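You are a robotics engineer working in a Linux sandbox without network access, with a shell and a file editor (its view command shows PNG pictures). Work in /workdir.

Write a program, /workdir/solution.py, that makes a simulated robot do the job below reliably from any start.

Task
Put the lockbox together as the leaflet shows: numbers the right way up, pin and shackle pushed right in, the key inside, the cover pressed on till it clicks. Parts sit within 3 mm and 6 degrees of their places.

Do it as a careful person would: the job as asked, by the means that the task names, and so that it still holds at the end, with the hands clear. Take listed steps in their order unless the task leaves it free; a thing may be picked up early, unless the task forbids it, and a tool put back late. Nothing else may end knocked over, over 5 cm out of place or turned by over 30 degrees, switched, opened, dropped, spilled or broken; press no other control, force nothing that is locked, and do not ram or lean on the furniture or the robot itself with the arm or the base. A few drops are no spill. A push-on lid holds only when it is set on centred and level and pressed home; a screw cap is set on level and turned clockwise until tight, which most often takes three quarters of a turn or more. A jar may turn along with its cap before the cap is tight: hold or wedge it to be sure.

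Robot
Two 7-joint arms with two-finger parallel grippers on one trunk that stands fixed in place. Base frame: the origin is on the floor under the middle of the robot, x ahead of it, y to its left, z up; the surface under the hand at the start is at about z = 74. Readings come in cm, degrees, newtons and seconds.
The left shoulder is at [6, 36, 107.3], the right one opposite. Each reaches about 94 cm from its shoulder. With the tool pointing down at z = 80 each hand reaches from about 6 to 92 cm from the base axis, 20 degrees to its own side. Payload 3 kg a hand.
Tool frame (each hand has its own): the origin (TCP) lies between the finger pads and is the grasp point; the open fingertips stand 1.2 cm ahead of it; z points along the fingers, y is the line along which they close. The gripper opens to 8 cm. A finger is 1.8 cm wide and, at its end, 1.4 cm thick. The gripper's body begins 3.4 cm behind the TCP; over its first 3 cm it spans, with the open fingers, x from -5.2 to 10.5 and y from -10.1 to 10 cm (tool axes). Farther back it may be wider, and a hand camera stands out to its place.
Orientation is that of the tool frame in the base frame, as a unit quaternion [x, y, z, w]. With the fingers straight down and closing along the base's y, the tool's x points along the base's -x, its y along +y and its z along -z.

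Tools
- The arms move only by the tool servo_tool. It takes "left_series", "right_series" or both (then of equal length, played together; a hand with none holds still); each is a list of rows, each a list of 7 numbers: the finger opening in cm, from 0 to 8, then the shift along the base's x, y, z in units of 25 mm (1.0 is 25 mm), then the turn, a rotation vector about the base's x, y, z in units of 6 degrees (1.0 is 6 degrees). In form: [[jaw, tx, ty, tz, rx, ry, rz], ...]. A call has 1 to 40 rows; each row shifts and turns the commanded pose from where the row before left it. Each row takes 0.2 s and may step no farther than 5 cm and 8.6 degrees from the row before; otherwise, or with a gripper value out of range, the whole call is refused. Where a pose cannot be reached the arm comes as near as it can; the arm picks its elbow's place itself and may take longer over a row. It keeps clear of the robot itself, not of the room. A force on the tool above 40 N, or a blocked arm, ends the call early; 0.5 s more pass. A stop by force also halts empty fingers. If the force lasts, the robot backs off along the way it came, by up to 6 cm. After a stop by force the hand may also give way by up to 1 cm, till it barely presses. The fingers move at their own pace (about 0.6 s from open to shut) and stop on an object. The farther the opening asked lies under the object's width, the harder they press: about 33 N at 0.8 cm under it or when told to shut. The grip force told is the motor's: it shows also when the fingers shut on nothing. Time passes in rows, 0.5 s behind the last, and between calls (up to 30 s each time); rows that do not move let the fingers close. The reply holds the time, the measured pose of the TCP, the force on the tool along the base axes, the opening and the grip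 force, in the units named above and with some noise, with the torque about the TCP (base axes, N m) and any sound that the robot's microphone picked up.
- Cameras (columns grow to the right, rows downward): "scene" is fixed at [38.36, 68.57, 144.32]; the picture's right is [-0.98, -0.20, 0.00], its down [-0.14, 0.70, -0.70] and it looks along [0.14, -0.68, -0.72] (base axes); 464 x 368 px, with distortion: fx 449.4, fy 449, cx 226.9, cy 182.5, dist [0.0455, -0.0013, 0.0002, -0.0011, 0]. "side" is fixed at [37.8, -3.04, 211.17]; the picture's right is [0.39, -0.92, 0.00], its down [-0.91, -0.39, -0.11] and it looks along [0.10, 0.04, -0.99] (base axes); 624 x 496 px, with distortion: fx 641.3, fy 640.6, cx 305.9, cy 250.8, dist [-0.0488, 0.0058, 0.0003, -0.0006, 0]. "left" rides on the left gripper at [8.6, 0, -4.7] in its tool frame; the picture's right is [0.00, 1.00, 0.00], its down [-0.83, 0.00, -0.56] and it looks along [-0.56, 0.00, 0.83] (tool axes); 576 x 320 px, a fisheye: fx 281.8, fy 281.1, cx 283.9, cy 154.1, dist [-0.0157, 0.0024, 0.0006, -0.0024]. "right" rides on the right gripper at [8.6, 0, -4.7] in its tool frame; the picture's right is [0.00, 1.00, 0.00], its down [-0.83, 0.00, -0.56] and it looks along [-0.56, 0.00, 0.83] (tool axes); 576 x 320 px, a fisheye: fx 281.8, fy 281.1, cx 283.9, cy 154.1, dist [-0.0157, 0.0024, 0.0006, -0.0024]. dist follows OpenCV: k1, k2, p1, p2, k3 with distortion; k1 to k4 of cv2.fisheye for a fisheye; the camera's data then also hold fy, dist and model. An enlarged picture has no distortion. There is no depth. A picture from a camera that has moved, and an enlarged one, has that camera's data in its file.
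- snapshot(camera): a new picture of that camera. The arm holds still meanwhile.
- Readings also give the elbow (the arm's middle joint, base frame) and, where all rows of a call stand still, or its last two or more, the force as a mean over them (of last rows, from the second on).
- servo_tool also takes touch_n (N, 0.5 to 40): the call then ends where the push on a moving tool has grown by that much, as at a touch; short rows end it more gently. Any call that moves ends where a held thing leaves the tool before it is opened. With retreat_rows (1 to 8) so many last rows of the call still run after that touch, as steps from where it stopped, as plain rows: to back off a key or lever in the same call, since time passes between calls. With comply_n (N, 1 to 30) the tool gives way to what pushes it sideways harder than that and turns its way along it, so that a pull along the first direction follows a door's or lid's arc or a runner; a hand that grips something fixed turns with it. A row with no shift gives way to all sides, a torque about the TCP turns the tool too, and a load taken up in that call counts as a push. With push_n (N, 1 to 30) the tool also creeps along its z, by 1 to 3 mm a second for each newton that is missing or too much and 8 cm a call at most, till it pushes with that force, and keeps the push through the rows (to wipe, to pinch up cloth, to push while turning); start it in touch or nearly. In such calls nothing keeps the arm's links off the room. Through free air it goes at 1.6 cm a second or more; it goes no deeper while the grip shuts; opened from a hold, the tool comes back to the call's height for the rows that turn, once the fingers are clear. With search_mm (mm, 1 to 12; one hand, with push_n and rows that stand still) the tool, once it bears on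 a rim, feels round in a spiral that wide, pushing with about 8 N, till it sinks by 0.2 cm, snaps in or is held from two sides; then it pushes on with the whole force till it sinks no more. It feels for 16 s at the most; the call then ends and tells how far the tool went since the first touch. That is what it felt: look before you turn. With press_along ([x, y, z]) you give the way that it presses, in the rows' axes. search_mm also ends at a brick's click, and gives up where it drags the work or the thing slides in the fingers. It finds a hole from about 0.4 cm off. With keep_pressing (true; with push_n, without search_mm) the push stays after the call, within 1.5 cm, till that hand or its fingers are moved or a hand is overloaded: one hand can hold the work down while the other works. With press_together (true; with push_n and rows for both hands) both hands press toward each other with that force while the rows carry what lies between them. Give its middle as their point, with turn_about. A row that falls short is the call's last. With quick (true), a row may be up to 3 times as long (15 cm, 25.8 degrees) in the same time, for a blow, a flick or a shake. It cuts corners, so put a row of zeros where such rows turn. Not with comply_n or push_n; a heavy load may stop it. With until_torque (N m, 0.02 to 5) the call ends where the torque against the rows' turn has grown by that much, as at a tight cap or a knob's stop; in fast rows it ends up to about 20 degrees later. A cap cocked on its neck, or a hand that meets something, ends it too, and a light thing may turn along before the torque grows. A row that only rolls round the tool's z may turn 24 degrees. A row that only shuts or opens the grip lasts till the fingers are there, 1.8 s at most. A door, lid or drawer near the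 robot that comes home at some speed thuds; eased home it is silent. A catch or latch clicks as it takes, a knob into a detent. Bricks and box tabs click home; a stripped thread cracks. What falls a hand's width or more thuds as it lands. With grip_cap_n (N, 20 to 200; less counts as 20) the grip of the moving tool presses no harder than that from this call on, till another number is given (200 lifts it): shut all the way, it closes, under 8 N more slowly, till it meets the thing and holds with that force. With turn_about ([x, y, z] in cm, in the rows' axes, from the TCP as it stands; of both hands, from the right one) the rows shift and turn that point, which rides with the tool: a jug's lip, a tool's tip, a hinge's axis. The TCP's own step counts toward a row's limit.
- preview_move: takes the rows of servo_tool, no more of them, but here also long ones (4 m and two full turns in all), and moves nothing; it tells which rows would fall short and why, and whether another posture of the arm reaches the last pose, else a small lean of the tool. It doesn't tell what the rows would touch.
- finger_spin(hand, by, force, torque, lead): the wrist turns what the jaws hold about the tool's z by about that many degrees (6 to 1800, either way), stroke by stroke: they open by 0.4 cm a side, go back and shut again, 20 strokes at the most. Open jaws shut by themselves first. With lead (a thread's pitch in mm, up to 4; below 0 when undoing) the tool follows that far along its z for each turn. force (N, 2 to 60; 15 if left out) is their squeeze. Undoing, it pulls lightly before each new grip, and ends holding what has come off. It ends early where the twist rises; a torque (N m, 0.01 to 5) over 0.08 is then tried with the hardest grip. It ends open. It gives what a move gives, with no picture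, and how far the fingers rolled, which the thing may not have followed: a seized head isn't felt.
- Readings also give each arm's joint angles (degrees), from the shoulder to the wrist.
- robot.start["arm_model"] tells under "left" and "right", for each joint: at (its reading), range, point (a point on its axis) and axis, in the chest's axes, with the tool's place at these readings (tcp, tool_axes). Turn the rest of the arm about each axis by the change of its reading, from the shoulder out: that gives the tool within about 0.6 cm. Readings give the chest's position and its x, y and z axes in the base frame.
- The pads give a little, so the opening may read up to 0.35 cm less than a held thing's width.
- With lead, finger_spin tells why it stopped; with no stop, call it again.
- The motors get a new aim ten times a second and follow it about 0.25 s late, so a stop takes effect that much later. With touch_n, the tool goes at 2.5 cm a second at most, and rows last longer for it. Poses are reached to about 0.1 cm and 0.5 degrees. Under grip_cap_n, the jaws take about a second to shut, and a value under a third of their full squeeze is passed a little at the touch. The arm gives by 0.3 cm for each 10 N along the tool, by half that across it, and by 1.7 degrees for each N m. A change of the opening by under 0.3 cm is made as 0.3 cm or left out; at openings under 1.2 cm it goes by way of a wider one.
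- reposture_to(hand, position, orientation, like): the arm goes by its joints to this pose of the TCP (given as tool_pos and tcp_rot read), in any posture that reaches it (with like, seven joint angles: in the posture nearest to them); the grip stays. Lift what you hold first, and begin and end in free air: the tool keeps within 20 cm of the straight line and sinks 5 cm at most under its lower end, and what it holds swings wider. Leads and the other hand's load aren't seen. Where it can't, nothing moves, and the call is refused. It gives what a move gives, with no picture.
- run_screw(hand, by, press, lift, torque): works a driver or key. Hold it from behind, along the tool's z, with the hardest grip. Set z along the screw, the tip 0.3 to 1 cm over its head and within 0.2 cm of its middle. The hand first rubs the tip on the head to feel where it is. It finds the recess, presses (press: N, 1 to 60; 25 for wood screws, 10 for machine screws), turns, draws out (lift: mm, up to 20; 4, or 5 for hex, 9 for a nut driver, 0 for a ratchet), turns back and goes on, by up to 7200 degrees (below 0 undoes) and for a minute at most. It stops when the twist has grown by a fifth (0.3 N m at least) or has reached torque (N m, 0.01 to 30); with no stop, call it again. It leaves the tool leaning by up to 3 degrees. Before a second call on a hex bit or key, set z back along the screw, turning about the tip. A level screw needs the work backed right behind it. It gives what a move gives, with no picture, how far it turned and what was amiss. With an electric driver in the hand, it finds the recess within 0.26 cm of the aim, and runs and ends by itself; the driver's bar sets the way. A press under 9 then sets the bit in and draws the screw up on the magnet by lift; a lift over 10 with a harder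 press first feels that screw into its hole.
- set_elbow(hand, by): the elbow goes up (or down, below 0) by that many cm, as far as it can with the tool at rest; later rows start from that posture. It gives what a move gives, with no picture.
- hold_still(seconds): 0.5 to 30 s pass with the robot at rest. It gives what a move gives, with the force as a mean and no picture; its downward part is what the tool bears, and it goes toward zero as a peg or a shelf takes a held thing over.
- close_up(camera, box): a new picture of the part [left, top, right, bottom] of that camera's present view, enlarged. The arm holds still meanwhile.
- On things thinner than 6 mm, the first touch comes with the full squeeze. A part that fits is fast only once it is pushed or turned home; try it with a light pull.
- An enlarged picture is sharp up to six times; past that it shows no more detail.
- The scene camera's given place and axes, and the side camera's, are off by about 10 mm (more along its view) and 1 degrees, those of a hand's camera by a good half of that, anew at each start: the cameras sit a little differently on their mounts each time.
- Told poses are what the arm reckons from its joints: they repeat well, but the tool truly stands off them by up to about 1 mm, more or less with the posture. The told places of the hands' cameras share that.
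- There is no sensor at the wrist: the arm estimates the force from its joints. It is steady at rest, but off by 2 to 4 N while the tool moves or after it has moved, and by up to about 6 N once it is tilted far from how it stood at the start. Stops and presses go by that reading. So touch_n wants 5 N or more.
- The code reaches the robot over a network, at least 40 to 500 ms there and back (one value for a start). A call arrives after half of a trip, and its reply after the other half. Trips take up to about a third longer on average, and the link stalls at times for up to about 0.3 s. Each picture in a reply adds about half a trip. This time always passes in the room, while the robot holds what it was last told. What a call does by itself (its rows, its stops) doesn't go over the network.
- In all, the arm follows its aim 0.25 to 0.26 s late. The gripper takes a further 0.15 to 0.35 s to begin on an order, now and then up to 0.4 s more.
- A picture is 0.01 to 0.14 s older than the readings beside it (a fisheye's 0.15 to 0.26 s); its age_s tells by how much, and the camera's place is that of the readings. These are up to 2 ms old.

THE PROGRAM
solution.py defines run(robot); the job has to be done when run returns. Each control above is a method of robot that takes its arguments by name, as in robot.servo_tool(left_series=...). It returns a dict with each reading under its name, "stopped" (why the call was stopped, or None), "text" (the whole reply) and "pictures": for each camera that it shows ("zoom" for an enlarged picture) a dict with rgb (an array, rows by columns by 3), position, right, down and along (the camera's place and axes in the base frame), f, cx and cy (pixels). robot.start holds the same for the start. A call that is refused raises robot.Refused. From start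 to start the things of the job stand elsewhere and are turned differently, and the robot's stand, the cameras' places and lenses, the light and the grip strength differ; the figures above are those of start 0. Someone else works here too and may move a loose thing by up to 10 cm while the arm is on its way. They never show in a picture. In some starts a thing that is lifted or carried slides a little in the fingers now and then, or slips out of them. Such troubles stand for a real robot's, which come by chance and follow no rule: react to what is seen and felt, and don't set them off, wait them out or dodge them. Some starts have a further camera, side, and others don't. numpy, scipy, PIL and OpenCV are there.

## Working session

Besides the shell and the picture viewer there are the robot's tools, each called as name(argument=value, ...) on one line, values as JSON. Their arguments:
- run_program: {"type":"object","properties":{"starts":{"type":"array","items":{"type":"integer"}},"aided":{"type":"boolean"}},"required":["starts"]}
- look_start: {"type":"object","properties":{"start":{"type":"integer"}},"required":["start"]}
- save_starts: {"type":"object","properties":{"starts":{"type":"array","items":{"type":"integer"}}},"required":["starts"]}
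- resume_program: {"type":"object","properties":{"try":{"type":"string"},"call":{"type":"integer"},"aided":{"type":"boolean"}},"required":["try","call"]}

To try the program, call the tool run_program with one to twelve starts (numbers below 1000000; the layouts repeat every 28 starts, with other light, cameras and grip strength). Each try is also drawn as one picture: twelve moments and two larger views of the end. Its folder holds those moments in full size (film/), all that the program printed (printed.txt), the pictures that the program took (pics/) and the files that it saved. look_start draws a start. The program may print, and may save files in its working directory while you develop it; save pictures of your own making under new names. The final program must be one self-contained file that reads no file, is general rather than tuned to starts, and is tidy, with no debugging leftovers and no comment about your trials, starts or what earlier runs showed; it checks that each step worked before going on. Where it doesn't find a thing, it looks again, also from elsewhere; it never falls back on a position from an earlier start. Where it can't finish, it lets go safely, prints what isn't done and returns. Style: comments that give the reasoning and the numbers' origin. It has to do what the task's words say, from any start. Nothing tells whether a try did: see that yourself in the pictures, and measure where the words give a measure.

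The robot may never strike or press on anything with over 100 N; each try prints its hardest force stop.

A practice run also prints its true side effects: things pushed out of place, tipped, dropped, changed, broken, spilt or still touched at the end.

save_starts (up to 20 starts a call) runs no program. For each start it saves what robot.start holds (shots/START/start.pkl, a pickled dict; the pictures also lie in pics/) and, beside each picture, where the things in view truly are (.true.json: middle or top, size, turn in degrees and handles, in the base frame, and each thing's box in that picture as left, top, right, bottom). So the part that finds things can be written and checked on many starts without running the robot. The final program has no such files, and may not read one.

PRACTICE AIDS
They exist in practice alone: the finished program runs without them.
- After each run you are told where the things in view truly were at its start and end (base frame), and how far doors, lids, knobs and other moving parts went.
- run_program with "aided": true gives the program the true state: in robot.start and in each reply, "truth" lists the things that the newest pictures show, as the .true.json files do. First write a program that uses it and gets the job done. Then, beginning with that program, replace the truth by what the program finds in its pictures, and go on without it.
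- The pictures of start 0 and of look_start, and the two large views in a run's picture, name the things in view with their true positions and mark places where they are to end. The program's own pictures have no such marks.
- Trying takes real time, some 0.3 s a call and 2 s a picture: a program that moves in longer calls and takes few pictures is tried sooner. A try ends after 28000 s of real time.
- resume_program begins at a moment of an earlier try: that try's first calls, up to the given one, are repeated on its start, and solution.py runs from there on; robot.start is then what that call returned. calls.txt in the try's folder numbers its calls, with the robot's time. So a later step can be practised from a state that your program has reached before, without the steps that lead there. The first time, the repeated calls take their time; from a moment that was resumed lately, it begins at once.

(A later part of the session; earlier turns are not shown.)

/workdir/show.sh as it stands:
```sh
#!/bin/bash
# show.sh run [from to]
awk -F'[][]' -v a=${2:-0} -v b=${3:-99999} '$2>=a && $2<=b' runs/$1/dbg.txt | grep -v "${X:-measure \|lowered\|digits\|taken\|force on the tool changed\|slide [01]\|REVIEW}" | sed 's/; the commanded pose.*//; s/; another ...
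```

```bash
cd /workdir && grep -h " cal " runs/054_start140/dbg.txt runs/054_start133/dbg.txt runs/054_start120/dbg.txt runs/054_start147/dbg.txt; X="digits\|wheel" ./show.sh 054_start140 355 391;  X="digits\|wheel\|stop\|lowered" ./show.sh 054_start140 460 497;  X="digits\|wheel\|stop\|lowered" ./show.sh 054_start140 660 742; X="zzz" ./show.sh 054_start140 1400 1416
```

```text
[11] 11s cal left 1.00 [ 0.21 -0.62 -1.17  0.09  0.6  -0.09]
[19] 16s cal right 1.00 [ 0.29 -0.17 -1.03 -0.3  -0.03  0.54]
[14] 17s cal left 0.97 [-0.07 -0.3  -0.09 -0.36 -0.2  -0.46]
[24] 28s cal right 0.94 [ 0.61  0.56  0.1   0.05 -0.16  0.07]
[12] 13s cal left 1.00 [ 0.25  0.18  1.04 -0.29 -0.12 -0.34]
[20] 19s cal right 0.93 [ 0.2  -0.38  1.14  0.47 -0.24 -0.37]
[14] 13s cal left 1.00 [ 0.27  0.35 -0.37 -0.37 -0.28 -0.21]
[24] 20s cal right 0.98 [ 0.05  0.6   0.26  0.46 -0.5   0.31]
[356] 529s   taken, width 1.19
[361] 541s   lowered [-0.05 -0.04  0.  ] [-0.7 -0.7  3.7] rows left None
[362] 541s    stop stopped in row 1 (right hand): the force on the tool passed its limit at 40 N (the readings are from after the stop)
[365] 547s PLAN pin : pin at [ 50. -12.] 89, right arm, cost 0.2 (grip 0 lean 0) 
[368] 548s   measure pin 0.97 [-0.19 -0.01  0.01 -0.34]
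[372] 552s   measure pin 0.97 [ 0.02 -0.01  0.01  0.05]
[374] 556s   lowered [ 0.    0.09 -0.  ] [ 0.2 -1.1  1.4] rows left None
[376] 559s   taken, width 1.19
[381] 566s   held pin 0.96 [ 0.07 -0.01 -0.02  0.01  3.78  0.37]
[382] 566s   measure case 0.85 [-0.24 -0.06  0.07 -0.14]
[386] 573s   lowered [-0.06  0.06 -0.03] [-1.2 -1.   1.4] rows left None
[391] 579s   slide 0.67 0.95
[391] 579s   slide_home False [ 7.5   0.01  0.05  0.27 -0.17 -0.18] [ 3.6 -0.9  1.1]
[466] 666s   held pin 0.96 [-0.02 -0.    0.    0.    0.36  0.02]
[467] 666s   measure case 0.82 [ 0.03  0.05  0.1  -0.1 ]
[476] 678s   slide 0.74 0.15
[478] 682s   slide 0.77 0.00
[480] 685s   slide 0.77 -0.10
[482] 689s   slide 0.67 0.15
[482] 689s   slide_home True [-0.11 -0.11  0.28  0.02 -0.37 -0.02] [ 2.5 -1.8 -1. ]
[487] 695s   measure case 0.83 [-0.33 -0.08 -0.05 -0.12]
[488] 695s   review pin False [ 0.45 -0.    0.16 -0.    3.53 -0.  ]
[496] 701s   measure case 0.90 [-0.32 -0.08 -0.1  -0.21]
[497] 701s   review pin True [ 0.35 -0.    0.   -0.    0.08  0.  ]
[497] 701s REVIEW done: 4
[497] 701s PLAN shackle : shackle at [ 76.9 -18.9] -68, right arm, cost 0.4 (grip 0 lean 0) 
[682] 930s   measure case 0.82 [-0.29 -0.08  0.05 -0.05]
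[683] 930s   review shackle False 
[687] 930s   review pin False [0.46 0.   0.23 0.   5.03 0.  ]
[692] 936s   measure case 0.89 [-0.32 -0.1   0.03 -0.  ]
[693] 936s   review shackle False 
[694] 936s   review pin False [0.46 0.   0.23 0.   5.03 0.  ]
[699] 943s   measure case 0.85 [-0.21 -0.2   0.03 -0.06]
[700] 943s   review shackle False 
[701] 943s   review pin False [ 0.46 -0.07  0.23  0.05  5.02  1.5 ]
[701] 943s REVIEW done: 3
[701] 943s SURVEY case(30.1 -1.6 -31) pin(31.3 -2.1 -30) cover(53.0 33.1 -177) key(45.0 4.3 173) shackle(54.1 8.2 -59)
[701] 943s PLAN pin : pin at [31.3 -2.1] -30, left arm, cost 0.1 (grip 0 lean 8) 
[710] 971s   measure pin 1.00 [-0.24  0.02  0.02 -1.83]
[714] 975s   measure pin 1.00 [-0.08 -0.04  0.05  0.31]
[727] 996s   taken, width 1.19
[732] 1000s   held pin 0.96 [ 0.13 -0.   -0.07 -0.    5.51 -0.05]
[733] 1000s   measure case 0.83 [-0.2  -0.1  -0.1  -0.06]
[742] 1013s   slide 0.65 0.70
[742] 1013s   slide_home False [ 7.37  0.05  0.08  0.05 -0.03  0.25] [ 4.8 -2.6  2.3]
[1412] 1846s   unwound left [-9.5, -49.0, -11.0, 164.8, -9.0, 63.8, -12.7]
[1414] 1846s    stop  ['heard: thud, thud, thud, thud']
[1415] 1849s    stop  ['heard: thud']
```

```bash
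cd /workdir; wc -l src/*.py; ls runs | tail -12; cat show.sh brief.sh build.sh
```

```text
    86 src/10_geom.py
   264 src/20_view.py
   215 src/30_parts.py
   182 src/40_arm.py
   295 src/50_find.py
   206 src/60_scene.py
   318 src/70_plan.py
   545 src/80_job.py
  2111 total
049_start62
049_start63
049_start64
049_start65
049_start66
049_start67
054_start120
054_start133
054_start136
054_start140
054_start147
054_start62
#!/bin/bash
# show.sh run [from to]
awk -F'[][]' -v a=${2:-0} -v b=${3:-99999} '$2>=a && $2<=b' runs/$1/dbg.txt | grep -v "${X:-measure \|lowered\|digits\|taken\|force on the tool changed\|slide [01]\|REVIEW}" | sed 's/; the commanded pose.*//; s/; another posture.*/ (other posture)/; s/(1 is at the shoulder)//; s/hand would fall short: row[^(]*//' | cut -c1-${W:-150}
#!/bin/bash
X="measure \|held .* \[\|digits\|taken\|slide [01]\|REVIEW\|unwound\|review.*True\|review.*False\|lowered\|force on the tool changed\| cal \|slide_home True\|press_on True" W=${W:-175} ./show.sh "$@" | uniq -f2
#!/bin/bash
# usage: build.sh [extra files appended]
cd /workdir; cat src/[0-8]*.py "$@" > solution.py; python3 -m py_compile solution.py && wc -l solution.py
```

```bash
cd /workdir; cat src/80_job.py
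```

```text
# ---------------------------------------------------------------------------
# The job
# ---------------------------------------------------------------------------

TABLE = 74.0  # about; it is felt before anything is measured
TOUCH = 6.0  # N; the force reading alone wanders by up to 4 N
MOST_MOVES = 60  # the job takes about twelve


class Job:
    def __init__(self, robot):
        self.robot, self.arms = robot, [Arm(robot, "left"), Arm(robot, "right")]
        self.table, self.felt = TABLE, False
        self.scene, self.surveys = None, 0
        self.done = []  # steps that were seen to have worked
        self.doubted = []  # rests and poses for which a close look didn't find what an overview had shown
        self.mishaps = []  # arms and their poses at which something went wrong
        self.handled = set()  # parts that have been lifted, and so may have fallen
        self.searches = Counter()  # how often a step's part has been missed
        self.move, self.G = None, None  # what is in a hand, and how
        self.origin = None  # where that can be put back; None while it sticks in the case's wall
        self.parting = []  # a further overview, of where a hand last lost or gave up a part

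    def todo(self):
        return [step for step in STEPS if step not in self.done]

    def planner(self):
        return Planner(self.arms, self.scene, self.todo(), self.mishaps)

    # --- getting about

    def travel(self, arm, goal):
        for other in self.arms:
            if other is not arm or (arm.twist() > 45 and not self.move):
                self.park(other)
        self.cross(arm, goal)

    def park(self, arm):
        if gap(arm.T, arm.standby)[0] > 1:
            try:
                self.cross(arm, arm.standby)
            except NoWay:
                # By its joints the arm swings wide, so it first gets as far from everything as it can.
                arm.move(raised(arm.T, max(0, arm.standby[2, 3] - arm.T[2, 3])))
                arm.move(shift(45 - arm.T[0, 3], 0, 0) @ arm.T)
                arm.unwind()
        if arm.twist() > 25:
            arm.unwind()

    def cross(self, arm, goal):
        """Up, across and down, as low as everything on the way allows."""
        points, carried = np.r_[HAND_POINTS, finger_points(arm.jaw)], []
        if self.move and self.move.arm is arm:
            carried = self.scene.along_with(self.move.thing)
            self.scene.put(self.move.thing, arm.T @ inverse(self.G))
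            points = np.r_[points, *(carry(inverse(arm.T) @ t.T, body_points(t.part, 1.0)) for t in carried)]
        heights = self.scene.heights(carried, 1.0) if self.scene else np.full(MAP_SHAPE, self.table)
        for bends in self.routes(arm, goal, carried):
            # The lowest level clears the case, wherever someone may have pushed it.
            for level in (4.5, 6, 9, 16, 29):
                way = [raised(T, max(0, self.table + level - carry(T, points)[:, 2].min()))
                       for T in (arm.T, *bends, goal)]
                if all(clears(carry(T, points), heights) for a, b in zip(way, way[1:]) for T in arm.path(a, b, 2.0)):
                    if arm.reaches(*way, goal):
                        return arm.go(*way, goal, step=2.0 if carried else 4.0)
                    break
        self.mishaps.append((arm, goal))
        raise NoWay(f"the {arm.name} hand finds no way")

    def routes(self, arm, goal, carried):
        """Lists of poses to go by. A load keeps over bare table where it can: it does no harm there if it falls."""
        if carried:
            poses = [arm.T, *arm.path(arm.T, goal, 1.0)]
            start, end = ((T @ inverse(self.G))[:3, 3] for T in (arm.T, goal))

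            def bends(spots):
                gone = np.cumsum(np.linalg.norm(np.diff([start, *spots, end], axis=0)[:, :2], axis=1))
                turned = [poses[round((len(poses) - 1) * length / gone[-1])] for length in gone[:-1]]
                return [shift(*(spot - (T @ inverse(self.G))[:3, 3])[:2], 0) @ T for spot, T in zip(spots, turned)]

            detours = map(bends, self.scene.detours(carried, start, end))
            yield from itertools.islice((way for way in detours if all(map(arm.comfortable, way))), 0, 12, 3)
        yield []
        # In the middle of its reach an arm has room to turn, away from the leaflet and from the trunk.
        for x in (50, 42):
            yield [shift(x - T[0, 3], 0, 0) @ T for T in (arm.T, goal)]
            yield [shift(x - T[0, 3], 20 * arm.side - T[1, 3], 0) @ T for T in (arm.T, goal)]

    def lower(self, arm, goal, slack, step=0.3, force=TOUCH):
        """Comes down to a pose, feeling its way, and tells whether it got to within slack of it."""
        arm.move(goal, step=step, touch_n=force)
        if self.move and arm.width < self.move.grip.width - 0.3:
            raise Trouble(f"the {self.move.thing.part.name} has slipped")
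        return arm.T[2, 3] - goal[2, 3] < slack

    # --- surveying

    def prepare(self):
        for arm in self.arms:
            # The pads need a plain background, and another place gives them another one.
            for place in (arm.standby, shift(8, -12 * arm.side, -4) @ arm.standby):
                if arm.calibration < 0.5:
                    self.travel(arm, place)
                    arm.calibrate()

    def overview(self, arm, x, y, pitch):
        """A wide picture with the camera 38 cm above the table."""
        arm.jaw = 8.0
        T = hand_pose((x, y, 0), 0, pitch)
        self.travel(arm, raised(T, self.table + 38 - (T @ arm.mount)[2, 3]))
        return arm.look_in((124, 0, 444, 300))

    def survey(self):
        """Maps the table, each time from somewhat other places."""
        left, right = self.arms
        aside = (0, 5, -5)[self.surveys % 3]
        self.surveys += 1
        near, ahead = self.overview(left, 36, aside, 30), self.overview(left, 38, 5, -20)
        places = [(left, 58, 0, 15), (left, 70, 17, 8), (left, 58, 28, 15), (left, 36, 28, 30),
                  (right, 36, -28, 30), (right, 58, -28, 15), (right, 70, -17, 8), *self.parting]
        views = [near]
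        for arm, x, y, pitch in places:
            with contextlib.suppress(NoWay):
                views.append(self.overview(arm, x, y + aside, pitch))

        def scene():
            leaflet = find_leaflet(ahead, self.table)
            return Scene(views, leaflet.T if leaflet.score > 0.4 else None,
                         find_near_edge(near, self.table), self.table)

        before, self.scene = self.scene and self.scene.case, scene()
        if not self.felt:
            self.feel_table(right)
            self.scene = scene()
        self.scene.find([CASE_STANDING], 1, self.doubted)
        case, todo = self.scene.case, self.todo()
        if not case:
            return
        if before and todo == STEPS[-1:] and case.T[:3, 0] @ before.T[:3, 0] < -0.9:
            case.T = case.T @ turn(Z, 180)  # under the cover it looks the same either way round
        for step in self.done:
            self.scene.add(Thing(step.part, None, step.at(case.T)))
        tried = [step for step in todo if step.part is todo[0].part and step.part in self.handled]
        if tried or (todo and self.done):
            self.review(right, tried)
        for part, rests in RESTS.items():
            steps = [step for step in self.todo() if step.part is part]
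            # The longer a part is missed, the fainter a likeness is worth a closer look.
            least = LEAST_SCORE * 0.8 ** sum(self.searches[step] for step in steps)
            self.scene.find(rests, len(steps) - len(self.scene.of(part)), self.doubted, least)
            for thing in self.scene.of(part) if part in self.handled - {COVER} else ():
                if thing.rest.lift is not None and self.scene.wood[footprint(*thing.box(), 1.2)].any():
                    self.inspect(self.arms[int(thing.T[1, 3] < 0)], thing)

    def feel_table(self, arm):
        room = self.scene.room(self.scene.heights())
        spots = level_grid(range(36, 60), range(-30, 5), self.table).reshape(-1, 3)
        T = hand_pose(spots[room[cells(spots)].argmax()] + TIP * Z, 0)
        arm.jaw = 2.0
        self.travel(arm, raised(T, 2.5))
        # Bare fingertips and the table hardly give, so they meet at only 1 mm a second.
        if arm.move(raised(T, -2.5), step=0.02, touch_n=TOUCH):
            self.table = arm.T[2, 3] - TIP
        self.felt = True
        arm.go(raised(arm.T, HOVER))

    def around(self, target, first):
        """Brings a hand's camera over a place, then to two of its sides; it yields the arm each time."""
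        heights, sides = self.scene.heights(margin=1.0), []
        for pitch in (28, 8, 8):
            for arm, yaw in itertools.product(sorted(self.arms, key=lambda arm: arm is not first), (0, 90, -90, 180)):
                T = arm.aimed(target[:3, 3], 21, yaw_of(target) + yaw, pitch)
                if (yaw, pitch) not in sides and has_room(arm, T, 8.0, heights):
                    sides.append((yaw, pitch))
                    arm.jaw = 8.0
                    with contextlib.suppress(NoWay):
                        self.travel(arm, T)
                        yield arm
                        break

    def inspect(self, first, thing):
        """Tells whether a thing that may have fallen by a block lies on the table, or on the block, or leans on it."""
        scene, rest = self.scene, thing.table_rest
        place, reach = pose(thing.T[:3, 3]), np.array([1, 1, 0]) * max(thing.part.high) + (2.5, 2.5, 1.5)
        views = [arm.look(corners(place, -reach, reach)) for arm in self.around(place, first)]
        if len(views) > 1:
            found = measure_fallen(thing.part, scene.on_table(thing.T, rest), views, [scene.case.box()])
            self.believe(thing, found)
            level = scene.on_table(found.T, rest)
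            propped = found.T[2, 3] > level[2, 3] + 0.3 or gap(found.T, level)[1] > 8
            thing.T, thing.rest = (found.T, ON_WOOD[thing.part]) if propped else (level, rest)

    def believe(self, thing, found):
        if found.score < thing.part.seen:
            self.doubted.append((thing.rest, thing.T))
            raise Trouble(f"the {thing.part.name} isn't where it was seen")

    def review(self, first, steps):
        """Sees whether the parts of these steps are in their places, and notes those that got only part way.
        The earlier ones may have been disturbed, so they are looked at too, unless the cover may hide them."""
        case, scene, covered = self.scene.case, self.scene, STEPS[-1] in steps
        steps = steps if covered else steps + self.done
        views, places, screens = {step: [] for step in steps}, {}, []
        for arm in self.around(case.T @ pose(Y), first):
            screens, correction = screens + arm.fingers(), np.eye(4)
            if not covered:
                # Each view is tied to the case, which takes out the errors of arm and camera.
                seen = measure(CASE, case.T, arm.look(corners(*case.box(), 1.0)), 0.6, 4, arm.fingers())
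                self.believe(case, seen)
                correction = case.T @ inverse(seen.T)
            for step in list(views):
                ends = [step.at(case.T, offset) for offset in ((0, 0, 0), step.way) if offset is not None]
                margin = 2.5 if step.part is COVER else 0.8
                view = arm.look(np.concatenate([corners(T, step.part.low, step.part.high, margin) for T in ends]))
                view.camera = correction @ view.camera
                views[step].append(view)
                places[step], home = find_in_case(step, case.T, views[step], screens)
                if home and (step.part is not COVER or any(arm.clicked for arm in self.arms)):
                    del views[step]
            if not views:
                break
        self.done = [step for step in STEPS if step not in views and step in (*self.done, *steps)]
        scene.things = [thing for thing in scene.things if thing.rest]
        for step in self.done:
            scene.add(Thing(step.part, None, step.at(case.T)))
        for step in views:
            if places.get(step) is not None:
                scene.add(Thing(step.part, ON_CASE[step.part], places[step]))

    # --- measuring

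    def locate(self, arm, thing, radius, screens=()):
        """Measures a thing from where the hand is. Someone may have moved it since it was last seen."""
        view, screens = arm.look(corners(*thing.box(), radius + 0.4)), [*arm.fingers(), *screens]
        if thing.part is COVER:
            found = measure_tilted(COVER, thing.T, [view], screens)
        else:
            loose = thing.rest.lift is None
            found = measure(thing.part, thing.T if loose else self.scene.on_table(thing.T, thing.rest), view,
                            radius, radius * (16 if thing.part is WHEEL else 7),
                            screens + [self.scene.case.box()] * (thing.part is not CASE), LOOSE if loose else FLAT)
        if thing.part is CASE and found.score < 0.75 and found.score < case_reversed(found.T, view, screens):
            found = Fit(found.T, 0.0)
        self.believe(thing, found)
        if not thing.read:
            thing.read = True
            found = found if digits_upright(view, found.T) > 0 else Fit(found.T @ turn(Z, 180), found.score)
        self.scene.put(thing, found.T)

    def locate_case(self, arm):
        part = self.move.thing.part
        held = arm.T @ inverse(self.G), part.low, (*part.high[:2], 0.35) if part is COVER else part.high
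        self.locate(arm, self.scene.case, 0.75, [held])
        return self.scene.case.T

    def check_hold(self, arm):
        """Measures how the part sits in the fingers; it may have slid between the pads."""
        part, grip = self.move.thing.part, self.move.grip
        if abs(arm.width - grip.width) > 0.3:
            raise Trouble(f"the {part.name} has slipped")
        view = arm.look(corners(arm.T @ inverse(self.G), part.low, part.high, 1.0))
        found = measure_held(part, arm.T @ inverse(self.G), view, arm.fingers())
        if found.score < part.seen:
            raise Trouble(f"the {part.name} isn't in the fingers as it was taken")
        self.G = inverse(found.T) @ arm.T
        distance, angle = gap(self.G, grip.G)
        ends = corners(np.eye(4), part.low, part.high)
        sunk = abs((carry(inverse(self.G), ends) - carry(inverse(grip.G), ends))[:, 2]).max()
        # The fingertips reach only 0.3 cm beyond the middle of the shackle's rod,
        # and pass only 0.3 cm from the wheel in the next cradle.
        if (distance > 0.9 or angle > 9 or (part is SHACKLE and sunk > 0.3)
                or (part is WHEEL and (abs(self.G[0, 3]) > 0.24 or angle > 4))):
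            raise Trouble(f"the {part.name} has slid far in the fingers")
        # One camera judges the height of a thin part less well than the table did that it was taken from.
        if part in (PIN, SHACKLE) and sunk < 0.22:
            self.G = grip.G @ inverse(as_pose(as_six(inverse(self.G) @ grip.G) * (1, 1, 0, 0, 0, 1)))

    # --- taking and setting down

    def approach(self, move):
        hover = raised(move.thing.T @ move.grip.G, HOVER)
        move.arm.jaw = move.grip.opening
        distance, angle = gap(move.arm.T, hover)
        if distance > 1.5 or angle > 10 or abs(move.arm.width - move.arm.jaw) > 0.2 or not move.thing.read:
            self.travel(move.arm, hover)
            self.locate(move.arm, move.thing, 1.05)

    def take(self, move):
        arm, thing, grip = move.arm, move.thing, move.grip
        self.approach(move)
        # A last look with the fingertips just above the part, where the camera errs least.
        arm.go(raised(thing.T @ grip.G, 3.2), step=2.0)
        self.locate(arm, thing, 0.3)
        goal = thing.T @ grip.G
        arm.go(raised(goal, 3.1), step=0.5)
        if not self.lower(arm, goal, 0.25, 0.4):
            self.mishaps.append((arm, goal))
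            raise Trouble(f"the fingers were stopped on their way to the {thing.part.name}")
        arm.set_jaw(grip.width - 1 if grip.width > 1.5 else 0)  # 0.8 cm under its width gives the full squeeze
        if abs(arm.width - grip.width) > 0.3:
            self.mishaps.append((arm, goal))
            arm.set_jaw(grip.opening)
            raise Trouble(f"the fingers didn't close on the {thing.part.name} as they should")
        # The pads centre the part, but its height in them is what the hand had reached.
        self.G = inverse(thing.T) @ raised(goal, arm.T[2, 3] - goal[2, 3])
        self.move, self.origin = move._replace(grip=replace(grip, G=self.G)), thing.T
        self.handled.add(thing.part)
        if thing.rest in (ON_CASE[PIN], ON_CASE[SHACKLE]):
            self.draw_out(arm, next(step for step in STEPS if step.part is thing.part))
        arm.go(raised(arm.T, 2.5), step=0.7)

    def draw_out(self, arm, step):
        """Levels a part that hangs in its hole, and pulls it clear of the wall."""
        C, out = self.scene.case.T, unit(step.way)
        depth = carry(inverse(C), self.origin[:3, 3]) @ out - step.home[:3, 3] @ out
        self.origin = None
        arm.go(step.at(C, depth * out) @ self.G, step=0.3)
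        arm.go(step.at(C, step.way + out) @ self.G, step=0.4)
        self.origin = self.scene.on_table(step.at(C, step.way + out), ON_TABLE[step.part])

    def set_down(self, place):
        arm, thing = self.move.arm, self.move.thing
        self.travel(arm, raised(place @ self.G, 5))
        if not self.lower(arm, raised(place @ self.G, -0.3 if thing.part is COVER else -0.05), 0.8):
            self.mishaps.append((arm, place @ self.G))
            raise Trouble(f"something is in the way of the {thing.part.name}")
        self.scene.put(thing, place)
        self.let_go(self.move.grip.opening)

    def relocate(self, move):
        thing = move.thing
        stood_up = thing.flat
        self.take(move)
        self.set_down(move.place)
        thing.rest, thing.read = ON_TABLE[thing.part], thing.read and not stood_up
        self.scene.put(thing, self.scene.on_table(thing.T, thing.rest))

    def drag(self, move):
        """The pads hold a part better than the table does, so it goes along under them."""
        arm, start = move.arm, move.thing.T @ move.grip.G
        arm.jaw = 0.0
        self.travel(arm, raised(start, 4))
        if not self.lower(arm, raised(start, -0.8), 1.3):
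            self.mishaps.append((arm, start))
            raise Trouble(f"the fingers were stopped on their way to the {move.thing.part.name}")
        self.handled.add(move.thing.part)
        arm.move(pose((move.place - move.thing.T)[:3, 3]) @ arm.T, step=0.3, push_n=TOUCH)
        arm.go(raised(arm.T, 4), step=0.6)
        self.survey()

    def let_go(self, opening):
        arm, self.move = self.move.arm, None
        arm.set_jaw(opening)
        arm.go(raised(arm.T, 3.2), step=0.6)

    # --- the steps

    def install(self, step):
        arm, thing = self.move.arm, self.move.thing
        for off in [np.zeros(3), *(sign * feeler for feeler in step.feelers for sign in (1, -1))]:
            # Part and case are measured from one pose, so that the camera's errors mostly cancel.
            self.travel(arm, step.station(self.scene.case.T, self.G) @ self.G)
            self.check_hold(arm)
            C = self.locate_case(arm) @ pose(off)
            if self.put_in(arm, step, C) if step.way is None else self.push_in(arm, step, C):
                break
        else:
            raise Trouble(f"the {step.name} doesn't go in")
        thing.rest, thing.T = None, step.at(self.scene.case.T)
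        expected = [*self.done, step]
        self.review(arm, [step])
        for each in expected:
            if each not in self.done:
                raise Trouble(f"the {each.name} isn't in its place")

    def put_in(self, arm, step, C):
        home, over = step.at(C) @ self.G, step.at(C, step.over) @ self.G
        arm.go(over, step=1.5)
        if step.part is WHEEL:
            placed, opening = self.seat(arm, raised(home, 0.05)), 3.3  # the compartment leaves no room to open wider
        elif step.part is KEY:
            # The fingers don't fit into the pocket, so the key falls its last 1.4 cm.
            placed, opening = self.lower(arm, raised(home, 1.45), 0.3), 3.2
        else:
            placed, opening = self.press_on(arm, home), 3.0
        if placed:
            self.let_go(opening)
        else:
            arm.go(over, step=0.6)
        return placed

    def seat(self, arm, home):
        """On a wheel's last centimetre its cradle centres it, which may take more than a touch."""
        self.lower(arm, home, 0.3)
        height = arm.T[2, 3] - home[2, 3]
        return height < 0.3 or (height < 1.1 and self.lower(arm, home, 0.3, 0.15, 2 * TOUCH))

    def push_in(self, arm, step, C):
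        start = step.at(C, step.way) @ self.G
        arm.go(raised(start, 3), step=1.5)
        if not self.lower(arm, start, 0.3, 0.5):
            return False
        arm.go(start, step=0.3)
        origin, self.origin = self.origin, None
        if self.slide_home(arm, step):
            self.let_go(self.move.grip.opening)
            return True
        out = C[:3, :3] @ unit(step.way)
        arm.go(pose(out * ((start - arm.T)[:3, 3] @ out + 0.3)) @ arm.T, step=0.4)
        self.origin = origin
        return False

    def slide_home(self, arm, step):
        """Pushes in strokes. The case slides at about 5 N, too little to feel, so it is watched instead:
        it has to stay put until the part is home, and then go along with it."""
        case = self.scene.case
        out = case.T[:3, :3] @ unit(step.way)

        def depth():
            return (arm.T @ inverse(self.G) - step.at(case.T))[:3, 3] @ out

        # The camera sees nothing ahead of itself, so the first stroke takes it at least 1.2 cm over the wall.
        before_wall = (carry(inverse(case.T) @ arm.T, arm.mount[:3, 3]) - CASE.high) @ unit(step.way)
        for stroke in (max(1.7, before_wall + 1.2), 2.2, 2.2, 3, 3):
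            last = depth() < stroke
            before, stroke = depth(), depth() + 0.4 if last else stroke
            arm.move(pose(-out * stroke) @ arm.T, step=0.2, touch_n=15)
            view = arm.look(corners(*case.box(), 1.0))
            slid = measure_slide(case.T, view, -out, np.arange(-0.3, stroke + 0.3, 0.05), arm.fingers())
            if slid.score < 0.28:  # bare table gives up to 0.24: the tip has met the wall and pushed it out of sight
                self.scene.put(case, pose(out * (depth() - before + 0.5)) @ case.T)
                return False
            self.scene.put(case, slid.T)
            if last or depth() > before - stroke + 0.5:
                return depth() < 0.35
        return False

    def press_on(self, arm, home):
        """Chamfers under the cover centre it from 1.5 cm above home on, which takes more than a touch. Its catches
        then snap at 18 to 30 N; the robot stops by itself at 40. After each stop the hand eases off."""
        for each in self.arms:
            each.clicked = False
        arm.go(raised(home, 1.8), step=0.5)
        for force in (15, 25, 31, 35):
            arm.move(raised(home, -1.2), step=0.1, touch_n=force)
            if arm.clicked or arm.T[2, 3] - home[2, 3] > 0.75:
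                break
        if arm.clicked:
            arm.move(raised(arm.T, 0.1), step=0.1)
        return arm.clicked

    # --- all of it

    def advance(self):
        """Makes one move toward the next step, and tells whether it is worth going on."""
        step = self.todo()[0]
        if self.scene.case and self.leans_on_case(step.part) and self.move_aside(self.scene.case):
            self.survey()
            return True
        if not self.scene.case or not self.scene.of(step.part):
            return self.look_for(step)
        move = self.planner().next_move()
        if not move:
            print(f"there is no way to get at the {step.name}; looking again")
            self.doubted += [(thing.rest, thing.T) for thing in self.scene.of(step.part)]
            return self.look_for(step)
        if move.grip.width and not move.thing.read:
            self.approach(move)
        elif move.place is None:
            self.take(move)
            self.install(step)
        elif move.grip.width:
            self.relocate(move)
        else:
            self.drag(move)
        return True

    def look_for(self, step):
        """Looks again, from elsewhere and with the things moved aside that a part may lean on or lie under."""
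        hiders = [None, *((CASE, COVER) if step.part in self.handled else (COVER, CASE)), None, COVER, None]
        if self.searches[step] == len(hiders):
            print(f"the {step.name if self.scene.case else 'case'} is nowhere that a hand could take it")
            return False
        for thing in self.scene.of(hiders[self.searches[step]]) if self.scene.case else ():
            self.move_aside(thing)
        self.searches[step] += 1
        self.survey()
        return True

    def leans_on_case(self, part):
        """A fallen part that was seen by the case, but doesn't fit there from close by, is likely to lean on it."""
        near = footprint(*self.scene.case.box(), 2.5)
        return part in self.handled and any(rest.part is part and near[cells(T[:3, 3])] for rest, T in self.doubted)

    def move_aside(self, thing):
        move, near = self.planner().aside(thing), footprint(*thing.box(), 2.5)
        if move:
            self.relocate(move)
            self.doubted = [(rest, T) for rest, T in self.doubted if not near[cells(T[:3, 3])]]
        return move is not None

    def holding(self):
        arm = self.move.arm
        return arm.width > arm.jaw + 0.2 and not arm.lost()

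    def withdraw(self):
        """Puts back what is still held, or else down where it is, and lifts the hands clear."""
        if self.move and self.origin is not None and self.holding():
            with contextlib.suppress(Trouble):
                self.set_down(self.origin)
        if self.move:
            arm, grip, aloft = self.move.arm, self.move.grip, self.origin is not None and self.holding()
            self.move, self.parting = None, [(arm, np.clip(arm.T[0, 3], 36, 70), arm.T[1, 3], 25)]
            if aloft and abs(arm.force[2]) < TOUCH:
                arm.move(raised(arm.T, self.table - arm.T[2, 3]), step=0.3, touch_n=TOUCH)
            arm.set_jaw(min(grip.opening, grip.width + 0.35))
        for arm in self.arms:
            if arm.T[2, 3] < self.table + 10:
                arm.move(raised(arm.T, self.table + 10 - arm.T[2, 3]), step=0.8)

    def work(self):
        surveyed = False
        for _ in range(MOST_MOVES):
            try:
                if not surveyed:
                    self.withdraw()
                    self.prepare()
                    self.survey()
                    surveyed = True
                if not (self.todo() and self.advance()):
                    break
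            except (Trouble, self.robot.Refused) as trouble:
                print(f"{trouble}; looking again")
                surveyed = False
        for finish in (self.withdraw, *(functools.partial(self.park, arm) for arm in self.arms)):
            with contextlib.suppress(Trouble, self.robot.Refused):
                finish()


def run(robot):
    job = Job(robot)
    job.work()
    print("not done: " + ", ".join(step.name for step in job.todo()) if job.todo() else "the lockbox is together")
```

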